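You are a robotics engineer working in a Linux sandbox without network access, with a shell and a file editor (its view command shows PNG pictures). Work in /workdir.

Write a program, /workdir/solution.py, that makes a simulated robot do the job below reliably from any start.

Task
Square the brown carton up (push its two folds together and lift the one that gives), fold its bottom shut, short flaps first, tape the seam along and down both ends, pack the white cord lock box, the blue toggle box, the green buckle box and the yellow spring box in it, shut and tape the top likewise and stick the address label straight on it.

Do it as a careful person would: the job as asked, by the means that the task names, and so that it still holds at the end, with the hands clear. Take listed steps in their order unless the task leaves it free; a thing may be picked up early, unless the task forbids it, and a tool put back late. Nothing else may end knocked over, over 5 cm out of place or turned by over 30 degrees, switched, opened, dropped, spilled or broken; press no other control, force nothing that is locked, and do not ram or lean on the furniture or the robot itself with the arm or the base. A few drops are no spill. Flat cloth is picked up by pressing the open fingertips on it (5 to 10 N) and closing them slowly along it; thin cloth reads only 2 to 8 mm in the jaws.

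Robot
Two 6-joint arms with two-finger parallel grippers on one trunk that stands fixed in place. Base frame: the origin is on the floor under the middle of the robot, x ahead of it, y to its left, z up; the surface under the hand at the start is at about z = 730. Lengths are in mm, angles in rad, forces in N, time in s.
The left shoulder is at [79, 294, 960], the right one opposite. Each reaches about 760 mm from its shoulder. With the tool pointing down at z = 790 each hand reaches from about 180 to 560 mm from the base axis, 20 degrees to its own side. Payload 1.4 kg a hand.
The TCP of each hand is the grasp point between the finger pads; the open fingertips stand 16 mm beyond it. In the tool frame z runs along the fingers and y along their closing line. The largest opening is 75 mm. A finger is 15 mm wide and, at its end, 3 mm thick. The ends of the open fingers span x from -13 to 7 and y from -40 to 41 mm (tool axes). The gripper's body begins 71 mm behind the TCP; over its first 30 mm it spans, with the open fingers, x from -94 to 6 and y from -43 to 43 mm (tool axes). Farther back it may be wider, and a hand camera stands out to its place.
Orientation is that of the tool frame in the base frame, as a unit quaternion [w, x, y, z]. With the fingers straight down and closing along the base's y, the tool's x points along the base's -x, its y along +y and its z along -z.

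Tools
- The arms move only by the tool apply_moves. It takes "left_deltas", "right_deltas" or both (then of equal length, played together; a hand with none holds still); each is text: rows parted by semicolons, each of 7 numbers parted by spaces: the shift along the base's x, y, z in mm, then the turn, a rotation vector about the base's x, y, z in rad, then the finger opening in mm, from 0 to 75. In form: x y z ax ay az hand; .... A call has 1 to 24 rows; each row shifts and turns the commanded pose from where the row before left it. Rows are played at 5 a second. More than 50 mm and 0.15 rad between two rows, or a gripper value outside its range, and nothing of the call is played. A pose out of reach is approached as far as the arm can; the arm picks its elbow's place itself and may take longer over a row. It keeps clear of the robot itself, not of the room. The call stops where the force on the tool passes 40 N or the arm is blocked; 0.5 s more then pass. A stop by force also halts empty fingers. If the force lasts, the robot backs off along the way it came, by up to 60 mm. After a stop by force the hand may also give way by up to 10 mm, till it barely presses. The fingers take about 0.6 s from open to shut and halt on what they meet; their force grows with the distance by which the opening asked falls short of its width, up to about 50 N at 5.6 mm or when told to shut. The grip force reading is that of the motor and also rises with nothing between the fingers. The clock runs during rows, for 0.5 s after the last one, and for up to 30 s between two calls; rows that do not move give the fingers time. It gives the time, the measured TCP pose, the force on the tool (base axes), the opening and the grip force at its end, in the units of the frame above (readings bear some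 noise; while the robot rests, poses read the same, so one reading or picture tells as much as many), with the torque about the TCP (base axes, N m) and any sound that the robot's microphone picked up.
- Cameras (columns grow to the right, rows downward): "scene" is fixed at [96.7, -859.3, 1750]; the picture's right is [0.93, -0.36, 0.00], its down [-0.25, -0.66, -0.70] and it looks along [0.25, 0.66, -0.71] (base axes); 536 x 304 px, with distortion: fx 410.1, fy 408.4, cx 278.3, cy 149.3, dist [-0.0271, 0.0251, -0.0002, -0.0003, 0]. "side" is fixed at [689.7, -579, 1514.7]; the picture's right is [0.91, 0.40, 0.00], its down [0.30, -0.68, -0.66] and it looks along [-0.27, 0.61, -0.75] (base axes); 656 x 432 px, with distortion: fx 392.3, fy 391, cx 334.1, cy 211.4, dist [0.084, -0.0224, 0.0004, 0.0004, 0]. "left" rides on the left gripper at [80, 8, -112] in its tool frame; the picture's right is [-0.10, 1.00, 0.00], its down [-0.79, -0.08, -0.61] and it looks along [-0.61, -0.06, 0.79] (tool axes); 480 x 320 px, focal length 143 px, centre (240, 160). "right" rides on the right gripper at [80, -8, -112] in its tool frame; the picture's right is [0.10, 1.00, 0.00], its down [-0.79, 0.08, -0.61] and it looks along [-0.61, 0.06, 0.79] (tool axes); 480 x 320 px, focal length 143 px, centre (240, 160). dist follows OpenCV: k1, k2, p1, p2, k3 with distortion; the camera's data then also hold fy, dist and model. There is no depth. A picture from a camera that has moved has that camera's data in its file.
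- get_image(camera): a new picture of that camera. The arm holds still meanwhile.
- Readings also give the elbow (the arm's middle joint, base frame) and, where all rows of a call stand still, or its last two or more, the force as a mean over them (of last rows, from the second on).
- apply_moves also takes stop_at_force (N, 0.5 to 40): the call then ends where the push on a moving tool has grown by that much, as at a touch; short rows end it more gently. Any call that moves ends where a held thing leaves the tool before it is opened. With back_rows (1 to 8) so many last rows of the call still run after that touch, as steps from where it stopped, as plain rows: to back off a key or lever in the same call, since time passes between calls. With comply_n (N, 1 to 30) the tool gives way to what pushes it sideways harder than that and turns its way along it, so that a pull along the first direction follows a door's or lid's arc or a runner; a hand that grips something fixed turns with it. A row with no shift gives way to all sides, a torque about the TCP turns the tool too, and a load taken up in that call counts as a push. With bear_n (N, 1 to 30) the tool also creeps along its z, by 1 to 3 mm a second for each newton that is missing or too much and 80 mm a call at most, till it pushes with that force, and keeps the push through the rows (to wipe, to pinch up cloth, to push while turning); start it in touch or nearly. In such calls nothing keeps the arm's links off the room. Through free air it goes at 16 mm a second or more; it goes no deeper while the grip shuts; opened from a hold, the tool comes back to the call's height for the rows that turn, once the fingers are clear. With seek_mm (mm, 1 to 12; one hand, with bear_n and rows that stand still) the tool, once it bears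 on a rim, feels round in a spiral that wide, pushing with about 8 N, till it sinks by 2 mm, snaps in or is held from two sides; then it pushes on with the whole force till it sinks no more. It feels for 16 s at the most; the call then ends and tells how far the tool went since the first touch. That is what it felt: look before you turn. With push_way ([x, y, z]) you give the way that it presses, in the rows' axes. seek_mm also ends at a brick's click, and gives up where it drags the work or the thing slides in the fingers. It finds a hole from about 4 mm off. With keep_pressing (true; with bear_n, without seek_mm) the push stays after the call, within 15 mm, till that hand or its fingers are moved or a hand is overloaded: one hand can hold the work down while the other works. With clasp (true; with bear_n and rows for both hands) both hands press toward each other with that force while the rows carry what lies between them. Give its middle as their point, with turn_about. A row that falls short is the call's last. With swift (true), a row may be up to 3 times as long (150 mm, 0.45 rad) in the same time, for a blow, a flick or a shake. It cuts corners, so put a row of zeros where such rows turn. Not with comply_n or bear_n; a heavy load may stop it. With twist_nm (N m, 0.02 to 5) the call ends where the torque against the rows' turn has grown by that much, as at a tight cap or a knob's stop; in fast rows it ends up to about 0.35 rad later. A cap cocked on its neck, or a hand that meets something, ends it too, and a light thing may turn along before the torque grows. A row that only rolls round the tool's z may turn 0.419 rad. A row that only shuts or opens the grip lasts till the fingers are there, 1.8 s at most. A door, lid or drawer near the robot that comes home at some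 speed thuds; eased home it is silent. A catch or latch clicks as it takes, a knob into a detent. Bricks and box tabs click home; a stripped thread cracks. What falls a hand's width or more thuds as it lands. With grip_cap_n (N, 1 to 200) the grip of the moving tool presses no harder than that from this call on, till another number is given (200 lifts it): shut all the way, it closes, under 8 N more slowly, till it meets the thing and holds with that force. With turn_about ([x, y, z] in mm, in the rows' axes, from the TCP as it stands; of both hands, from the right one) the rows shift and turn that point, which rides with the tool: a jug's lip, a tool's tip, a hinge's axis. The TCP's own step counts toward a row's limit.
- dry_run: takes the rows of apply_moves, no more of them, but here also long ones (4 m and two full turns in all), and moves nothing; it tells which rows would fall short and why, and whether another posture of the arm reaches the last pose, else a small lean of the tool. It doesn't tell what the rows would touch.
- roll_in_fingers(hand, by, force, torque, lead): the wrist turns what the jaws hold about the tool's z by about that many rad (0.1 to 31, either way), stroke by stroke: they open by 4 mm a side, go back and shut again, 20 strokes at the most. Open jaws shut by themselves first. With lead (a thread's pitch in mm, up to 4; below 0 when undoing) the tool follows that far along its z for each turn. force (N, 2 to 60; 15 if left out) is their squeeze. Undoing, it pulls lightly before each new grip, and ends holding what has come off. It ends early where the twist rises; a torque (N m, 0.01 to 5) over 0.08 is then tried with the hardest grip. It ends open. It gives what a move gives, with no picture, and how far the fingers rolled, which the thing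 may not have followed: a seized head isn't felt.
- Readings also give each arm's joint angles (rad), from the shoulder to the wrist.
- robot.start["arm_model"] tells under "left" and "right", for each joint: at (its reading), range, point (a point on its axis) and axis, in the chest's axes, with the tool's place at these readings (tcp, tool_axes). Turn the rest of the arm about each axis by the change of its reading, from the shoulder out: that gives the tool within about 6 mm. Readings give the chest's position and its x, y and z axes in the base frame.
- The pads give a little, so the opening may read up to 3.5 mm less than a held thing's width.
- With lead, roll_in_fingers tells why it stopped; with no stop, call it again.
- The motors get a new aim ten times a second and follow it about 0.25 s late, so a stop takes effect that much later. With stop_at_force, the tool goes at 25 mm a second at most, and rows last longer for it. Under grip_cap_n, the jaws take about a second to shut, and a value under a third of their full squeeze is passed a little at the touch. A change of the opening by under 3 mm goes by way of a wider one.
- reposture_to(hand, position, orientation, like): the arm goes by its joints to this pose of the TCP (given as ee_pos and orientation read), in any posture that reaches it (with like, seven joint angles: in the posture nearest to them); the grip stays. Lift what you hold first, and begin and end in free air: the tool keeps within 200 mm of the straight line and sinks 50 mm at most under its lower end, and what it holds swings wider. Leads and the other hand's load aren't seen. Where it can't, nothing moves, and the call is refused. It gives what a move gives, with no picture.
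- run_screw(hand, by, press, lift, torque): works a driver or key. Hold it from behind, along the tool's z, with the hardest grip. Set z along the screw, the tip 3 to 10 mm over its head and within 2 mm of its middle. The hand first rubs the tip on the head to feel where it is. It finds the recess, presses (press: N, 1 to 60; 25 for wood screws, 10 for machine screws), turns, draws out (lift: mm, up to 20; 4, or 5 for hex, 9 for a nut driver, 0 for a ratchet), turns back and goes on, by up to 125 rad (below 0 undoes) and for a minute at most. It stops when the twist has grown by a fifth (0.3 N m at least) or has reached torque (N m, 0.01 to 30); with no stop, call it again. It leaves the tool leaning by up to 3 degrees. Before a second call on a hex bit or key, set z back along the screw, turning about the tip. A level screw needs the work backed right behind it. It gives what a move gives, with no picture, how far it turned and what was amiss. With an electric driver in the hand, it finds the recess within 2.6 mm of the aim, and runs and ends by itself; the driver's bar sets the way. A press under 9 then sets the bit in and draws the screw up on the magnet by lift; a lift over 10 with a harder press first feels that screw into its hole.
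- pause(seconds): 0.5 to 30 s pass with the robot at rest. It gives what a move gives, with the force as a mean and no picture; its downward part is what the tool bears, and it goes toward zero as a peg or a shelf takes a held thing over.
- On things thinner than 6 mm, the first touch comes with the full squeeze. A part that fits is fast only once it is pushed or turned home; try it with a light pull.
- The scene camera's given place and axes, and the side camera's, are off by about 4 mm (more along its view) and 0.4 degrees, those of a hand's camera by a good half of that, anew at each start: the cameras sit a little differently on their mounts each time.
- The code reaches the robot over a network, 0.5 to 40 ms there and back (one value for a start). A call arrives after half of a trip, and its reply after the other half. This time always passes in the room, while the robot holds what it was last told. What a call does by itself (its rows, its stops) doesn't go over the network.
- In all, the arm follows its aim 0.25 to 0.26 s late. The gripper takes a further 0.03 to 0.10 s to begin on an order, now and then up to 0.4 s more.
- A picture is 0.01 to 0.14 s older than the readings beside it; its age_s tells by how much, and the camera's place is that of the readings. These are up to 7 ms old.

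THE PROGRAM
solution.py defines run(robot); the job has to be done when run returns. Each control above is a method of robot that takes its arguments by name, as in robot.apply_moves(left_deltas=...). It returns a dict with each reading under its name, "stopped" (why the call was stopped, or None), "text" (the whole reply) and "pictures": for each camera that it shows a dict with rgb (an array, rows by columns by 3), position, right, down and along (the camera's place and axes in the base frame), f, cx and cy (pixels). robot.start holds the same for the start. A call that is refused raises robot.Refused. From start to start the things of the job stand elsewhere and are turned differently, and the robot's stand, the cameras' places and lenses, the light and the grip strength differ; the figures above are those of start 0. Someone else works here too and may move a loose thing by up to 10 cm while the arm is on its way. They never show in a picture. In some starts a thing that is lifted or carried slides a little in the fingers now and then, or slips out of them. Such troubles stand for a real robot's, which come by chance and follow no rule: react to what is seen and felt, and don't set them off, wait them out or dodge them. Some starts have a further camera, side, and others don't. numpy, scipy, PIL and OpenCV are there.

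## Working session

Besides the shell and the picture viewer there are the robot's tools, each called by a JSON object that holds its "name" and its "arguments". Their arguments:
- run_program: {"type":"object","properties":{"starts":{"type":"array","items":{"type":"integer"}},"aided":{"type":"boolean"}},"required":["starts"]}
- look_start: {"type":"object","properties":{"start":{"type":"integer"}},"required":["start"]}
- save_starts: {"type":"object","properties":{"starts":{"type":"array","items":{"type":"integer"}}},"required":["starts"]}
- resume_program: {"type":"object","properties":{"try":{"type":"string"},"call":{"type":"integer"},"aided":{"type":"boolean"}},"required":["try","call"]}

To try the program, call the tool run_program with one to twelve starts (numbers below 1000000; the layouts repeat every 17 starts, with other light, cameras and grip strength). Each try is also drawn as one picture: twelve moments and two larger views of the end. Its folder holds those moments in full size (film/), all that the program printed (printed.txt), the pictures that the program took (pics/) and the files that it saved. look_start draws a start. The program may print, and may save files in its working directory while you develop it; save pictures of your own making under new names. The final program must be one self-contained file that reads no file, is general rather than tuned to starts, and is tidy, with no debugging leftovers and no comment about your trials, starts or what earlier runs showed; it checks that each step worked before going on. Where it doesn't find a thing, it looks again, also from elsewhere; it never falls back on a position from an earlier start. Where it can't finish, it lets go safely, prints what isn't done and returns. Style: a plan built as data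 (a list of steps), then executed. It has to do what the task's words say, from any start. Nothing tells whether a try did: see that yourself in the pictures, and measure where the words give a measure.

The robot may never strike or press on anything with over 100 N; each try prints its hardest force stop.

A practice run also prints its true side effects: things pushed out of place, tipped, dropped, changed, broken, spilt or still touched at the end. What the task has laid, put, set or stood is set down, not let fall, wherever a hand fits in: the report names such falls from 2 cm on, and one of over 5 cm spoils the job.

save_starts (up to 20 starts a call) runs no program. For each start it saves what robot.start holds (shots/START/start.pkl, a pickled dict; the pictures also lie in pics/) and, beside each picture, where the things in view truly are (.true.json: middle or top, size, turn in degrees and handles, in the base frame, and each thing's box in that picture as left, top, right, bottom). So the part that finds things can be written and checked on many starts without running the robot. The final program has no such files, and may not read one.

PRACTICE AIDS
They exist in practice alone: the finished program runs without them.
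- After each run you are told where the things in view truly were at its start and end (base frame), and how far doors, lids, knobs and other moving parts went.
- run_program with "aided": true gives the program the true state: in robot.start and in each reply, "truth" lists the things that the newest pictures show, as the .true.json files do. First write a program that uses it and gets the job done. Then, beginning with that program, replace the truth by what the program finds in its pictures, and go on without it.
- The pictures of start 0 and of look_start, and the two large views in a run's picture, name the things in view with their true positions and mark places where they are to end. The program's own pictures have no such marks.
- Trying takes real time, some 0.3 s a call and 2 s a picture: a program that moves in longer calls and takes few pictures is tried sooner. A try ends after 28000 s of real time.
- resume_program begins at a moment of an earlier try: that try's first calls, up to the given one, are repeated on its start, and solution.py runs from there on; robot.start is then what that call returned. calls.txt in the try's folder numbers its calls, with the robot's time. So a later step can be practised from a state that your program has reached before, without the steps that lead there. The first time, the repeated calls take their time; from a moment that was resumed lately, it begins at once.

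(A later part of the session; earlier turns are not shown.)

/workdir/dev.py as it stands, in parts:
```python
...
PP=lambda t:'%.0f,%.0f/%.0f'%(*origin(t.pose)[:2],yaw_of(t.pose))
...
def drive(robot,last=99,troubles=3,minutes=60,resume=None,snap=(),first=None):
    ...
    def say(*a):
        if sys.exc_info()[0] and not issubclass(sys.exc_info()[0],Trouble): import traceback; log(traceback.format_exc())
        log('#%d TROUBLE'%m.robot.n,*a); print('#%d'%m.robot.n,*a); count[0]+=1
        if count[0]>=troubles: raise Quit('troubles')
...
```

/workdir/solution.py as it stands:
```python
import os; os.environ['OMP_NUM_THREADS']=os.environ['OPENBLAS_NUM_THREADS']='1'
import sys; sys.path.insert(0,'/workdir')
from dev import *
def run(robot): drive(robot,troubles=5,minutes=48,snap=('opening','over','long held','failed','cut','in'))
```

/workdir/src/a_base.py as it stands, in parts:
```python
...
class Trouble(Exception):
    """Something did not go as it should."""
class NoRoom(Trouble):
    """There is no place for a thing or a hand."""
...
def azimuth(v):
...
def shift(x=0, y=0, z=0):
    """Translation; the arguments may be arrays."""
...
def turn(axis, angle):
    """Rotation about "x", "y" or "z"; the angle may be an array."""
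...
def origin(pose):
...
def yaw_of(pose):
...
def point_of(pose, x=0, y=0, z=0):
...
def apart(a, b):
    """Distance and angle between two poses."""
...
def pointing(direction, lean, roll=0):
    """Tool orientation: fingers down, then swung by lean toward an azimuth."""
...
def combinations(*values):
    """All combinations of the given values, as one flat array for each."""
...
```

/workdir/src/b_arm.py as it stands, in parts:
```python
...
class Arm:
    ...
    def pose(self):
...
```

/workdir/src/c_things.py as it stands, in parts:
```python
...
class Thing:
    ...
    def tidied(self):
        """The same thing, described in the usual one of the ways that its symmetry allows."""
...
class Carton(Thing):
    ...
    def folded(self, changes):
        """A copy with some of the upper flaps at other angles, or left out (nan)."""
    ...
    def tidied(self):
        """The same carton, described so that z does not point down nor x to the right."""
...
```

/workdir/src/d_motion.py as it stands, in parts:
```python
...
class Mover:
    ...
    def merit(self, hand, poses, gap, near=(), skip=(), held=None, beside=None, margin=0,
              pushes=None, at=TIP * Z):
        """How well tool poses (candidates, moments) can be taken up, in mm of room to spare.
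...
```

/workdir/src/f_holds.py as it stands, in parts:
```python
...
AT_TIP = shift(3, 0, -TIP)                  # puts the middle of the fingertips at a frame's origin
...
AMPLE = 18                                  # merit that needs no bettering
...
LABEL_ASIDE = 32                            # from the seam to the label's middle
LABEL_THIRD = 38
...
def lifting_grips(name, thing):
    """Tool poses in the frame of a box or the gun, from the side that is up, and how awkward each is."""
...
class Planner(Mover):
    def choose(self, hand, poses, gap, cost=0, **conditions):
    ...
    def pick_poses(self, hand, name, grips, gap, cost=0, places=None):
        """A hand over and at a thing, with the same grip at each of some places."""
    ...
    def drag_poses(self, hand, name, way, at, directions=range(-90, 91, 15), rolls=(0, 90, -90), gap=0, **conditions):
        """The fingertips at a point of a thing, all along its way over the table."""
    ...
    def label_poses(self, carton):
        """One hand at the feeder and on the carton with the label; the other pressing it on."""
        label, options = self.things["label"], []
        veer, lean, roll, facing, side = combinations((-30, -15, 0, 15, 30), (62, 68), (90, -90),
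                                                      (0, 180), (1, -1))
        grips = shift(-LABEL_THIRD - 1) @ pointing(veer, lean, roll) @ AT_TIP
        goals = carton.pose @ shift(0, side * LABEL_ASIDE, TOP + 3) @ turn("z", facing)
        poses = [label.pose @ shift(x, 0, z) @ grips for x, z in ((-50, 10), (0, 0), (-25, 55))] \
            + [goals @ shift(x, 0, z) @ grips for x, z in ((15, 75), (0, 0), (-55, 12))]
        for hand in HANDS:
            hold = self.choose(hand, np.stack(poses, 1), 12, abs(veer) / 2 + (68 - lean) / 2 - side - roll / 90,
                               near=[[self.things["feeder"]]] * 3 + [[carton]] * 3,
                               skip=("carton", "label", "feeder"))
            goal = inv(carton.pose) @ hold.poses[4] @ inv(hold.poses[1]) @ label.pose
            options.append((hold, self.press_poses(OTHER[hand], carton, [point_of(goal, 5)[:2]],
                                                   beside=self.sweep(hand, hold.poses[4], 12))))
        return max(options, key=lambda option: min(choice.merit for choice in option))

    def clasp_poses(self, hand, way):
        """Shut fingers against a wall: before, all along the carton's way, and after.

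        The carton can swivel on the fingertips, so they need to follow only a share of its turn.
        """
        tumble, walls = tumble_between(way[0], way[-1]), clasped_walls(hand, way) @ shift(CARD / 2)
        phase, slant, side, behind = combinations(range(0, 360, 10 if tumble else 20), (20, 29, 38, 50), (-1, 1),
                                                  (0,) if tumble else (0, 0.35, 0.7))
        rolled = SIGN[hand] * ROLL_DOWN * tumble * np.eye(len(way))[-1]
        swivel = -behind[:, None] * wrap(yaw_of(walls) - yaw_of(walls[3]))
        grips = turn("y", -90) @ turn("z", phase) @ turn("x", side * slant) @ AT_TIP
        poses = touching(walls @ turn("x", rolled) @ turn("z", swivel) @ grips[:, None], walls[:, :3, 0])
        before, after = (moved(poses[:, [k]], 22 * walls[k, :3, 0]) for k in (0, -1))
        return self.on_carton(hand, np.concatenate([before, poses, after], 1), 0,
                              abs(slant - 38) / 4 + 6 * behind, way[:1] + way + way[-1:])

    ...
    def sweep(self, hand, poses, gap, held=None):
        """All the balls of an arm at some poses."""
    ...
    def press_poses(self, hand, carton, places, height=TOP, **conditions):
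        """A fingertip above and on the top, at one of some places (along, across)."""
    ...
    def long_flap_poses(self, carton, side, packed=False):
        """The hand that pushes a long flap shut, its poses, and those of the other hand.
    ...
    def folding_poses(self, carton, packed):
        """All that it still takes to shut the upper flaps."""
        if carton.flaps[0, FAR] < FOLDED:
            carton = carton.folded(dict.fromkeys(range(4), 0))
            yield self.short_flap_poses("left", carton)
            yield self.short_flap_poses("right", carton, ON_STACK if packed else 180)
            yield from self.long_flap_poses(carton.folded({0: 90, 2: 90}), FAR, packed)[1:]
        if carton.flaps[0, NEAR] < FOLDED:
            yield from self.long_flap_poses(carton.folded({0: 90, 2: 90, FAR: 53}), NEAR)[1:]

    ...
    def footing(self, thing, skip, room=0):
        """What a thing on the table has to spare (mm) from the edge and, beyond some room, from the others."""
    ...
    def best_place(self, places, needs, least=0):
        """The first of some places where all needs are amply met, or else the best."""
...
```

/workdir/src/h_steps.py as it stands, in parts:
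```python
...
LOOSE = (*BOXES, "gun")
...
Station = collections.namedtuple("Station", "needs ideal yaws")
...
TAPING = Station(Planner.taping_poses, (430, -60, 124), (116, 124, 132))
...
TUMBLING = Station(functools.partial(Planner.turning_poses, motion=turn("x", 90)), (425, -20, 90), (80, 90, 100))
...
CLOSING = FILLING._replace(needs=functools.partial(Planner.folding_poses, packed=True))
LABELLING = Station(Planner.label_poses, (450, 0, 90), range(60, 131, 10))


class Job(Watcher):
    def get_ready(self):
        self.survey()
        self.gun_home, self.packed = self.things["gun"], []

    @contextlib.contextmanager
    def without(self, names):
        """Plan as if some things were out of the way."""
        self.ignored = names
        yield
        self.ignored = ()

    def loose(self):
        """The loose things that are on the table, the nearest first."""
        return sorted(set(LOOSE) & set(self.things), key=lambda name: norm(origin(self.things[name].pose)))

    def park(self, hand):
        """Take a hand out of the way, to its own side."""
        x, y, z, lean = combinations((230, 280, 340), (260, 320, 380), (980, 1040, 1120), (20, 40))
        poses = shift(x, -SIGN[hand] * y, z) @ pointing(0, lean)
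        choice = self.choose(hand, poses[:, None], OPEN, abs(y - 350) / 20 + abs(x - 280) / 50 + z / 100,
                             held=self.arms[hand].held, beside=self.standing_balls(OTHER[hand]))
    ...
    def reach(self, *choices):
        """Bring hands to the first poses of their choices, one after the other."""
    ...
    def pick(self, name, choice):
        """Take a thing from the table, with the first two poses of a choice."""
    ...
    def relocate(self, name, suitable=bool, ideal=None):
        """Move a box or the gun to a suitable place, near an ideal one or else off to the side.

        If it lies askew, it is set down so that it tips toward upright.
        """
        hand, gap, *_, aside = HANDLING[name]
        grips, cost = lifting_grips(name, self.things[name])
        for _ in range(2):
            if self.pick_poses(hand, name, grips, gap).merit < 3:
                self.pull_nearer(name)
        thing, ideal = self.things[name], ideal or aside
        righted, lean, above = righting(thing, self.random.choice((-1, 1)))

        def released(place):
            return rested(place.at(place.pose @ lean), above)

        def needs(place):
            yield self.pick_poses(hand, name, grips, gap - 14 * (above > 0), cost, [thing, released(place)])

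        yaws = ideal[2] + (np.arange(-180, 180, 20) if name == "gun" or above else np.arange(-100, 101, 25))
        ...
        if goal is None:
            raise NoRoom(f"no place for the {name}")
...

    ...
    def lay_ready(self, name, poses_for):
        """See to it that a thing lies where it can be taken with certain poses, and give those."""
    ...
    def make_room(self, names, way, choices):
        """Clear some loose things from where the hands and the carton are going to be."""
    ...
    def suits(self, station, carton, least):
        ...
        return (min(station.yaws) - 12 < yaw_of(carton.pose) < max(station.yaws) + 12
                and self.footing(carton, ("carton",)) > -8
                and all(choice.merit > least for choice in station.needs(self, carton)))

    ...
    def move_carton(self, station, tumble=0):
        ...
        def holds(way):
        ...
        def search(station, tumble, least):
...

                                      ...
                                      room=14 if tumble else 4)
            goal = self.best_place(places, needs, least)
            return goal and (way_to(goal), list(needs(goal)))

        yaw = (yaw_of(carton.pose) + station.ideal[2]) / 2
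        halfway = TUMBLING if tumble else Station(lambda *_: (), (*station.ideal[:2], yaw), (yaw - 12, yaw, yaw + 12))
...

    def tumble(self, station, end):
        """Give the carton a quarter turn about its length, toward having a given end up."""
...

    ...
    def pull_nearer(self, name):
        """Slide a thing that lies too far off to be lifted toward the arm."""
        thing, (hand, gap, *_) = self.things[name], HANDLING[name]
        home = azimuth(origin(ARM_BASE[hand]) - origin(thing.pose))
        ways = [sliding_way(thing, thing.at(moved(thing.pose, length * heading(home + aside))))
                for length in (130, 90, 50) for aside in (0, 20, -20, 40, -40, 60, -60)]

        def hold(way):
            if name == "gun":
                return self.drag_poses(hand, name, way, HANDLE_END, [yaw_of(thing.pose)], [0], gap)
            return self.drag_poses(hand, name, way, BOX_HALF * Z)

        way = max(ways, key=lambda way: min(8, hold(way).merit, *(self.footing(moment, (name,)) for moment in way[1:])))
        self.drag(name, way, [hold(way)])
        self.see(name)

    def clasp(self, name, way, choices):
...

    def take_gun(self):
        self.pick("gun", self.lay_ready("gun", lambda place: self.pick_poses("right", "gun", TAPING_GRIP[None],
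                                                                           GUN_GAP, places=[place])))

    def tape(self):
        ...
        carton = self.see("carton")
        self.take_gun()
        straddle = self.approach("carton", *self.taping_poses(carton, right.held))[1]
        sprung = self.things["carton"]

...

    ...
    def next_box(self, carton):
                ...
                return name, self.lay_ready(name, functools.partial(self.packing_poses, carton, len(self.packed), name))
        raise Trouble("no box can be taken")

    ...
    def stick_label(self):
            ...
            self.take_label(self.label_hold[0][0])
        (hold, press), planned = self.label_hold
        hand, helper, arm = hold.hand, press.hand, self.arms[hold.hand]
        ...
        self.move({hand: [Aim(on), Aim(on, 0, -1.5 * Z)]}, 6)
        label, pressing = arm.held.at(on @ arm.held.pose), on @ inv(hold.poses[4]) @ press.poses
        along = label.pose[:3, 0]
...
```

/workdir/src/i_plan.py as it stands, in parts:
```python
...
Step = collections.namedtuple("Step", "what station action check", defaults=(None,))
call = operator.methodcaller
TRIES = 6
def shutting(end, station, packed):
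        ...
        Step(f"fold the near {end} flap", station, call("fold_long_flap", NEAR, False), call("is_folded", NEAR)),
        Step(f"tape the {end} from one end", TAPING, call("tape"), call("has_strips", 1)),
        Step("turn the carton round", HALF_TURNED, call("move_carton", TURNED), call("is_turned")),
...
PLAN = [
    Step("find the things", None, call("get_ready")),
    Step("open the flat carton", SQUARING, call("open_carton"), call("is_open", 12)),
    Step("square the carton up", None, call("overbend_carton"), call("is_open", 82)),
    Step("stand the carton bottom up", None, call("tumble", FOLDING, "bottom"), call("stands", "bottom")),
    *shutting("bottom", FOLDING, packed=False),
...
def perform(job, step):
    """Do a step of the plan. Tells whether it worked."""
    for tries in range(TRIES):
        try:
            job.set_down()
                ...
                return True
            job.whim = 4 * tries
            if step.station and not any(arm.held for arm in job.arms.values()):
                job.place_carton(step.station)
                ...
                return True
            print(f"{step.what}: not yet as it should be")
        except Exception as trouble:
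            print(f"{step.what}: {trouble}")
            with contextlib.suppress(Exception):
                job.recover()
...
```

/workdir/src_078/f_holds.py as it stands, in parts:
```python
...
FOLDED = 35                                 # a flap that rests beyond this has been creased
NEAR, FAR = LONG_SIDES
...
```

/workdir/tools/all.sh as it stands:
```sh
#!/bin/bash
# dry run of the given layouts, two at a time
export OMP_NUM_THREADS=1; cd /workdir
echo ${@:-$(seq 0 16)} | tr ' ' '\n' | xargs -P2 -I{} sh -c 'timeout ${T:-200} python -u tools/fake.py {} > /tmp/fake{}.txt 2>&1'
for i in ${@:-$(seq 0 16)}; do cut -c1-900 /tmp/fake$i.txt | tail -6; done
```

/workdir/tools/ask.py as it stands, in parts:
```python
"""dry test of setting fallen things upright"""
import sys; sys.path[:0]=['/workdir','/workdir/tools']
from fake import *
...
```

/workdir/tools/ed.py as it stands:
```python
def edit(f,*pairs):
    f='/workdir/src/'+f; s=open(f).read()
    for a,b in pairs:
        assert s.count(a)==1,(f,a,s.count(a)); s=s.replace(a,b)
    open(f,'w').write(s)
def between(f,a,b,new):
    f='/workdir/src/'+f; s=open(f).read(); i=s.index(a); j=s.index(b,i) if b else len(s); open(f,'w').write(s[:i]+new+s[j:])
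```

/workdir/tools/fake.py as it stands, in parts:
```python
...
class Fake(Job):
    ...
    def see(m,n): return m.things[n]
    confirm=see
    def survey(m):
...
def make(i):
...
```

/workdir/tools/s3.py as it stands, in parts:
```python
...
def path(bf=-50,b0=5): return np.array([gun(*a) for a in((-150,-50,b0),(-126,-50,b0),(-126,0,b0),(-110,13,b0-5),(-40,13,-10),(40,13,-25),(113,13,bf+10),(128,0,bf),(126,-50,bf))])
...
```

```bash
cd /workdir && export OMP_NUM_THREADS=1 && cat > /tmp/e1.py <<'EOF'
import sys; sys.path.insert(0,'/workdir/tools')
from ed import *
between('h_steps.py','''        def hold(way):
            if name == "gun"''','''        way = max(ways''','''        def hold(way):
            if name != "gun":
                return self.drag_poses(hand, name, way, BOX_HALF * thing.pose[2, :3])
            pinch = self.drag_poses(hand, name, way, HANDLE_END, [yaw_of(thing.pose)], [0], gap)
            if pinch.merit > 0 and not thing.shaken:
                return pinch
            return self.drag_poses(hand, name, way, ROLL + vec(ROLL_RADIUS, ROLL_RADIUS, 24) * thing.pose[2, :3])

''')
edit('h_steps.py',('''        grips, cost = lifting_grips(name, self.things[name])
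        for _ in range(2):
            if self.pick_poses(hand, name, grips, gap).merit < 3:
                self.pull_nearer(name)
        thing, ideal = self.things[name], ideal or aside
''','''        for _ in range(2):
            if self.pick_poses(hand, name, lifting_grips(name, self.things[name])[0], gap).merit < 3:
                self.pull_nearer(name)
        thing, ideal = self.things[name], ideal or aside
        grips, cost = lifting_grips(name, thing)
'''),
('''        """Slide a thing that lies too far off to be lifted toward the arm."""''','''        """Slide a thing that cannot be lifted where it lies toward the middle of the arm's reach."""'''),
('''        home = azimuth(origin(ARM_BASE[hand]) - origin(thing.pose))
''','''        inward = (origin(ARM_BASE[hand]) - origin(thing.pose))[:2]
        home = azimuth(inward * (norm(inward) - 400))
'''))
EOF
python /tmp/e1.py; (timeout 550 python tools/ask.py | head -4) ; T=260 tools/all.sh 0 4 6 8
```

```text
gun 1 ['ok 1s', 'okD 1s', 'ok 0s', 'ok 1s', 'ok 1s', 'okDD 2s']
gun 2 ['ok 1s', 'okD 2s', 'ok 1s', 'ok 2s', 'okDD 3s', 'okDD 3s']
gun 3 ['ok 1s', 'ok 1s', 'ok 1s', 'ok 1s', 'ok 1s', 'ok 2s']
gun 4 ['ok 3s', 'ok 3s', 'no place for 8s', 'ok 4s', 'ok 4s', 'okDD 6s']
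LAYOUT 0: [0] whi>380,420/0 gre>320,330/-24 drag-car>390,-44/90 >370,35/100 [5] >430,-59/123 gun>390,-389/55tape the bottom from one end: Fake.see() takes 2 positional arguments but 3 were given
tape the bottom from one end: Fake.see() takes 2 positional arguments but 3 were given
FAILED 7
 cpu 16 sim 347
LAYOUT 4: [0] drag-car>420,-135/90 >400,35/100 [5] >430,-59/124 gun>390,-390/75tape the bottom from one end: Fake.see() takes 2 positional arguments but 3 were given
tape the bottom from one end: Fake.see() takes 2 positional arguments but 3 were given
FAILED 7
 cpu 10 sim 310
LAYOUT 6: [0] drag-car>420,-134/89 >400,35/100 [5] >430,-59/124 gun>390,-390/75tape the bottom from one end: Fake.see() takes 2 positional arguments but 3 were given
tape the bottom from one end: Fake.see() takes 2 positional arguments but 3 were given
FAILED 7
 cpu 9 sim 307
LAYOUT 8: [0] drag-car>390,-89/80 >369,34/100 [5] >429,-60/124 gun>330,-389/55tape the bottom from one end: Fake.see() takes 2 positional arguments but 3 were given
tape the bottom from one end: Fake.see() takes 2 positional arguments but 3 were given
FAILED 7
 cpu 12 sim 320Traceback (most recent call last):
  File "/workdir/tools/ask.py", line 23, in <module>
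    print(n[:3],k,out,flush=True)
    ~~~~~^^^^^^^^^^^^^^^^^^^^^^^^
BrokenPipeError: [Errno 32] Broken pipe
Exception ignored on flushing sys.stdout:
BrokenPipeError: [Errno 32] Broken pipe
```

```bash
cd /workdir && export OMP_NUM_THREADS=1 && sed -i 's/^    confirm=see/    def confirm(m,n,e=None): m.things[n]=e or m.things[n]; return m.things[n]/' tools/fake.py && cat > /tmp/t.py <<'EOF'
import sys; sys.path[:0]=['/workdir','/workdir/tools']
from fake import *
for i in range(17):
    m=make(i); m.survey(); m.ignored=LOOSE+('carton',); L=m.things['label']; out=[]
    for hand in HANDS:
        row=[]
        for v in range(-90,91,15):
            lean,roll=combinations((62,68,76),(90,-90)); g=shift(-39)@pointing(v,lean,roll)@AT_TIP
            P=np.stack([L.pose@shift(x,0,z)@g for x,z in((-50,10),(0,0),(-25,55))],1)
            x=m.merit(hand,P,LABEL_GAP,near=[[m.things['feeder']]]*3,skip=('label','feeder')).max(); row.append('%d'%x if x>-9 else '.')
        if set(row)!={'.'}: out.append(hand[0]+' '+' '.join(row))
    print(i,PP(L),' | '.join(out))
EOF
python /tmp/t.py
```

```text
0 643,-318/-16 r . . . 17 30 30 30 30 30 30 2 . .
1 700,-258/0 r . . . 23 30 30 30 30 30 30 . . .
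2 708,203/40 l . 29 30 30 30 30 3 . . . . . .
3 638,-315/37 r . 16 29 30 30 30 30 3 . . . . .
4 650,-360/0 r . . 2 30 30 30 30 30 30 30 . . .
5 799,-244/-26 r . . . . . . 21 30 30 30 28 10 .
6 627,-277/-14 r . . . 18 30 30 30 30 30 30 4 . .
7 602,-336/36 r . 7 27 30 30 30 30 19 . . . . .
8 543,-272/-20 l . 9 24 30 27 29 21 . . . . . . | r . . . 30 30 30 30 30 26 30 2 . .
9 683,-300/-1 r . . . . 22 30 30 30 30 30 0 . .
10 690,-239/-16 r . . . . 15 30 30 30 30 30 17 . .
11 633,-164/-21 l . . 13 29 30 30 30 19 . . . . . | r . . . . . 30 30 30 30 30 23 13 .
12 541,-306/1 l . 8 8 9 6 . . . . . . . . | r . . 2 30 30 30 18 30 30 30 2 . .
13 618,-326/-21 r . . . 15 30 30 30 30 30 30 8 . .
14 745,-164/-25 r . . . . . . 11 30 30 30 30 18 .
15 303,-485/-58 r . . 2 -8 . . . . . . . . .
16 710,-310/18 r . . 12 30 30 30 30 30 14 . . . .
```

```bash
cd /workdir && export OMP_NUM_THREADS=1 && cat > /tmp/e1.py <<'EOF'
import sys; sys.path.insert(0,'/workdir/tools')
from ed import *
between('f_holds.py','''        label, options = self.things["label"], []''','''    def clasp_poses(''','''        label, options = self.things["label"], []
        veer, first, lean, roll, facing, side = combinations(range(-30, 31, 15), (44, 52, 60, 68), (62, 68), (90, -90),
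                                                             (0, 180), (1, -1))
        taking, laying = (shift(-LABEL_THIRD - 1) @ pointing(veer, angle, roll) @ AT_TIP for angle in (first, lean))
        goals = carton.pose @ shift(0, side * LABEL_ASIDE, TOP + 3) @ turn("z", facing)
        poses = np.stack([label.pose @ shift(x, 0, z) @ taking for x, z in ((-45, 14), (0, 0), (-25, 55))]
                         + [goals @ shift(x, 0, z) @ laying for x, z in ((15, 75), (0, 0), (-55, 12))], 1)
        for hand in HANDS:
            hold = self.choose(hand, poses, 12, abs(veer) / 2 + (68 - lean) / 2 + 68 - first - side - roll / 90,
                               near=[[self.things["feeder"]]] * 3 + [[carton]] * 3, skip=("carton", "label", "feeder"))
            goal = inv(carton.pose) @ goals[(poses == hold.poses).all((1, 2, 3)).argmax()]
            options.append((hold, hold if hold.merit < -6 else self.press_poses(
                OTHER[hand], carton, [point_of(goal, 5)[:2]], beside=self.sweep(hand, hold.poses[4], 12)), goal))
        return max(options, key=lambda option: min(option[0].merit, option[1].merit))

    def labelling_poses(self, carton):
        return self.label_poses(carton)[:2]

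''')
edit('f_holds.py',('''"""One hand at the feeder and on the carton with the label; the other pressing it on."""''','''"""One hand at the feeder and on the carton with the label, the other pressing it on, and its place there."""'''))
edit('h_steps.py',('Station(Planner.label_poses','Station(Planner.labelling_poses'),
('(hold, press), planned = self.label_hold','(hold, press, goal), planned = self.label_hold'),
('''        label, pressing = arm.held.at(on @ arm.held.pose), on''','''        label, pressing = arm.held.at(self.things["carton"].pose @ goal), on'''))
EOF
python /tmp/e1.py; T=250 timeout 575 tools/all.sh 0 4 6 8 11 13 14 16 15 12
```

```text
LAYOUT 0: [0] whi>380,420/0 gre>320,330/-24 drag-car>390,-44/90 >370,35/100 [5] >430,-59/123 gun>390,-389/55 >460,0/45 >440,-45/-44 [10] >425,-19/89 >425,-20/90 >405,60/100 [15] yel>410,374/0 >430,-59/124 [20] >460,-45/52 >470,-45/-44 gun>390,-435/155 >450,0/89 {22: 17s} gun>391,-393/34 cpu 50 sim 1038
LAYOUT 4: [0] drag-car>420,-135/90 >400,35/100 [5] >430,-59/124 gun>390,-390/75 >460,0/45 >439,-44/-44 [10] >425,-19/89 >425,-20/90 >375,60/100 gre>410,285/50 [15] >430,-59/124 [20] >459,-44/52 >470,-45/-44 >450,0/69 {22: 28s} gun>484,-459/0 cpu 61 sim 979
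LAYOUT 6: [0] drag-car>420,-134/89 >400,35/100 [5] >430,-59/124 gun>390,-390/75 >460,0/44 >439,-44/-44 [10] >425,-19/89 >425,-20/90 >405,60/100 whi>440,285/0 [15] yel>440,375/0 >430,-59/116 [20] >460,0/52 >470,0/-51 gun>529,-486/2 cpu 32 sim 992
LAYOUT 8: [0] drag-car>390,-89/80 >369,34/100 [5] >429,-60/124 gun>330,-389/55 >460,-45/45 >440,-45/-44 [10] >425,-19/89 >425,25/90 >405,60/100 gre>380,419/0 [15] (merit 1) yel>320,240/75 >430,-14/132 [20] >459,0/52 >470,-44/-44 {20: 25s} gun>513,-481/1 cpu 58 sim 998
LAYOUT 11: [0] drag-car>420,-90/90 >400,35/100 [5] >430,-59/124 gun>390,-345/55 >460,0/44 >439,-44/-44 [10] >425,-19/89 >425,-20/90 >405,60/100 whi>530,330/0 blu>530,375/0 [15] >400,-59/132 [20] >460,0/88 >460,0/40 >440,89/-44 {20: 75s} >449,44/89 gun>576,-364/0 cpu 98 sim 1026
LAYOUT 13: [0] drag-car>420,-90/80 >370,35/100 [5] >430,-60/124 gun>390,-389/75 >460,0/45 >439,-44/-44 [10] >425,-19/89 >425,-20/90 >375,15/100 whi>290,240/-75 [15] yel>380,375/0 >430,-59/124 [20] >459,-44/52 >470,-45/-44 gun>389,-480/14 >450,0/89 {22: 15s} gun>366,-429/7 cpu 44 sim 1015
LAYOUT 14: [0] drag-car>480,-90/99 >459,-100/85 {3: 18s} >460,80/100 {4: 16s} [5] >460,80/100 {5: 19s} >490,-59/124tape the bottom from one end: no place for the gun
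tape the bottom from one end: no place for the gun
FAILED 7
 cpu 65 sim 228
LAYOUT 16: [0] drag-car>390,-45/90 >370,35/100 [5] >430,-60/124 gun>420,-435/75 >460,0/44 >439,-44/-44 [10] >425,-19/89 >425,-20/90 >405,60/100 whi>530,285/0 blu>530,239/-75 drag-gre>542,237/28 gre>500,239/0 [15] >430,-59/124 [20] >460,-45/52 >470,-45/-43 gun>390,-480/135 >450,0/90 {22: 18s} (merit 1) gun>450,-390/38 cpu 48 sim 1066
LAYOUT 15: [0] drag-car>330,-180/67 drag-car>330,-180/78 drag-car>330,-180/72 drag-car>330,-180/69open the flat carton: the carton does not get to its place
 drag-car>330,-179/79 (merit 1) {1: 74s} >365,-155/100stand the carton bottom up: not yet as it should be
 whi>440,195/50 >370,-100/100 {3: 166s} [5] >430,-60/123 gun>270,-255/95
LAYOUT 12: [0] gre>470,375/0 drag-car>390,-90/80 >370,34/100 [5] >430,-60/124 gun>329,-389/55 >460,0/44 >439,-44/-44 [10] >425,-19/89 >425,-20/90 >405,60/100 blu>350,330/-75 [15] >430,-14/124 [20] >460,-45/52 >470,-45/-44 >450,0/69 {22: 32s} gun>375,-451/0 cpu 76 sim 999
```

```bash
cd /workdir && export OMP_NUM_THREADS=1 && cat > /tmp/e1.py <<'EOF'
import sys; sys.path.insert(0,'/workdir/tools')
from ed import *
edit('h_steps.py',('''class Job(Watcher):
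''','''class Job(Watcher):
    def begin_step(self):
        self.whim, self.shunned = 0, []

    def think_again(self, trouble):
        """After a failed try: choose other poses and, at last or if room was lacking, another place for the carton."""
        self.whim += 4
        if "carton" in self.things and (isinstance(trouble, (NoRoom, NoWay)) or self.whim == 12):
            self.shunned.append(self.things["carton"].pose)

    def shuns(self, carton):
        return any(np.less(apart(carton.tidied().pose, pose), (55, 20)).all() for pose in self.shunned)

'''),
('''                and self.footing(carton, ("carton",)) > -8
''','''                and self.footing(carton, ("carton",)) > -8 and not self.shuns(carton)
'''),
('self.best_place(places, needs, least)','self.best_place(itertools.filterfalse(self.shuns, places), needs, least)'),
('''    def take_gun(self):
        self.pick("gun", self.lay_ready("gun", lambda place: self.pick_poses("right", "gun", TAPING_GRIP[None],
                                                                           GUN_GAP, places=[place])))
''','''    def lay_gun_ready(self):
        return self.lay_ready("gun", lambda place: self.pick_poses("right", "gun", TAPING_GRIP[None], GUN_GAP, 0, [place]))
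'''),
('        self.take_gun()\n','        self.pick("gun", self.lay_gun_ready())\n'),
('raise Trouble("no box can be taken")','raise NoRoom("no box can be taken")'))
edit('i_plan.py',('''        Step(f"tape the {end} from one end"''','''        Step("lay the tape gun ready", None, call("lay_gun_ready")),
        Step(f"tape the {end} from one end"'''),
('''    for tries in range(TRIES):
''','''    job.begin_step()
    for tries in range(TRIES):
'''),("            job.whim = 4 * tries\n",""),
('''            print(f"{step.what}: not yet as it should be")
''','''            raise Trouble("not yet as it should be")
'''),
('''            with contextlib.suppress(Exception):''','''            job.think_again(trouble)
            with contextlib.suppress(Exception):'''))
edit('i_plan.py',('Step("lay the tape gun ready", None,','Step("lay the tape gun ready", ASIDE,'))
edit('h_steps.py',('''LABELLING = ''','''ASIDE = Station(lambda *_: (), (440, 150, 105), (75, 90, 105, 120, 135))
LABELLING = '''))
EOF
python /tmp/e1.py; T=200 timeout 575 tools/all.sh 14 10
```

```text
LAYOUT 14: [0] drag-car>480,-90/99 >459,-100/85 {3: 18s} >460,80/100 {4: 17s} [5] >460,80/100 {5: 18s} gun>480,-299/75 >490,-14/132 >489,0/45 >500,0/-44 [10] >485,70/79 >515,70/90 {11: 18s} >465,60/100 {12: 18s} whi>440,329/0 >465,105/100 blu>439,330/0 [15] yel>440,420/0 [20] gun>600,-345/35 >490,-60/124tape the top from one end: no place for the gun
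 >489,30/124 gun>480,-300/75 {21: 14s} >489,0/52 >500,0/-44 [25] gun>591,-356/-8 cpu 141 sim 1147
LAYOUT 10: [0] drag-car>449,-135/90 >455,-20/90stand the carton bottom up: not yet as it should be
 >455,-20/90stand the carton bottom up: not yet as it should be
FAILED 3
 cpu 64 sim 138
```

```bash
cd /workdir && export OMP_NUM_THREADS=1 && cat > /tmp/e1.py <<'EOF'
import sys; sys.path.insert(0,'/workdir/tools')
from ed import *
between('h_steps.py','''        yaw = (yaw_of(carton.pose) + station.ideal[2]) / 2''','''    def tumble(''','''        yaw, anywhere = (yaw_of(carton.pose) + station.ideal[2]) / 2, station._replace(needs=ASIDE.needs)
        if tumble:
            makeshifts = (anywhere, tumble, 0), (TUMBLING, 0, 0)
        else:
            halfway = anywhere._replace(ideal=(*station.ideal[:2], yaw), yaws=(yaw - 12, yaw, yaw + 12))
            makeshifts = (station, 0, 0), (halfway, 0, 0)
        for wish in ((station, tumble, AMPLE / 2), *makeshifts):
            for names in ((), BOXES, LOOSE)[:2 if station is TAPING else 3]:
                with self.without(names):
                    found = search(*wish)
                if found and np.less(apart(found[0][-1].pose, carton.pose), (12, 4)).all():
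                    return
                with contextlib.suppress(NoRoom):
                    if found:
                        self.make_room(names, *found)
                        return (self.drag if flat else self.clasp)("carton", found[0], list(holds(found[0])))
        raise Trouble("no place to work on the carton")

''')
edit('f_holds.py',('''        if carton.flaps[0, FAR] < FOLDED:
            carton = carton.folded''','''        if carton.flaps[0, SHORT_SIDES].min() < FOLDED:
            carton = carton.folded'''),
('''            yield from self.long_flap_poses(carton.folded({0: 90, 2: 90}), FAR''','''        if carton.flaps[0, FAR] < FOLDED:
            yield from self.long_flap_poses(carton.folded({0: 90, 2: 90}), FAR'''))
EOF
python /tmp/e1.py; T=250 timeout 575 tools/all.sh 14 10 1 7
```

```text
LAYOUT 14: [0] drag-car>480,-90/99 >459,-54/85 {3: 12s} >460,80/100 {4: 15s} [5] >490,35/130 {5: 10s} gun>480,-299/75 >490,0/45 >499,0/-44 [10] >484,70/79 >515,25/90 {11: 13s} >465,60/90 {12: 14s} whi>440,329/0 >465,105/100 blu>439,330/0 [15] yel>440,420/0 [20] >490,30/116 >489,0/52 >500,0/-44 [25] gun>591,-356/-8 cpu 104 sim 1062
LAYOUT 10: [0] drag-car>449,-135/90 >490,-100/85 {3: 14s} >459,-100/85 (merit 2) {4: 14s} [5] >490,-100/70 {5: 11s} gun>480,-389/55 >490,-60/124 >520,-45/44 >500,-45/-52 [10] >455,-20/89 >515,-20/90 {11: 12s} >465,-30/90 {12: 12s} whi>590,375/50 >465,105/100 whi>530,420/100 [15] drag-gre>643,246/-97 gre>469,329/-24 yel>440,420/0 [20] >490,-60/116 >520,0/45 >500,0/-44 [25] gun>563,-418/-3 cpu 95 sim 1125
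LAYOUT 1: [0] drag-car>420,-90/90 >430,80/100 [5] gun>420,-345/55 >430,-60/116 >460,0/44 >439,-44/-44 [10] >425,-19/89 >455,-20/90 >435,60/100 whi>440,330/0 blu>440,330/0 [15] yel>380,420/0 [20] >460,-14/124 >460,0/52 >470,-45/-44 >450,0/69 {24: 26s} [25] gun>533,-358/0 cpu 58 sim 1027
LAYOUT 7: [0] drag-car>420,-90/90 >400,35/99 [5] gun>390,-390/75 >430,-60/124 >430,-45/40 >439,-45/-52 [10] >424,-20/90 >425,-20/90 >405,60/100 drag-whi>483,254/30 whi>500,239/-25 [15] (merit 0) gre>530,194/75 [20] >430,-59/124 >460,-45/52 >470,-45/-44 gun>360,-480/135 >450,0/89 {24: 16s} [25] gun>396,-483/31 cpu 50 sim 1032
```

```bash
cd /workdir && sed -i "s/^def run.*/def run(robot): drive(robot,troubles=7,minutes=56,snap=('failed','cut','long held'))/" solution.py && sed -i "s/print('#%d'%m.robot.n,\*a); count/count/" dev.py
```

```text
(no output)
```

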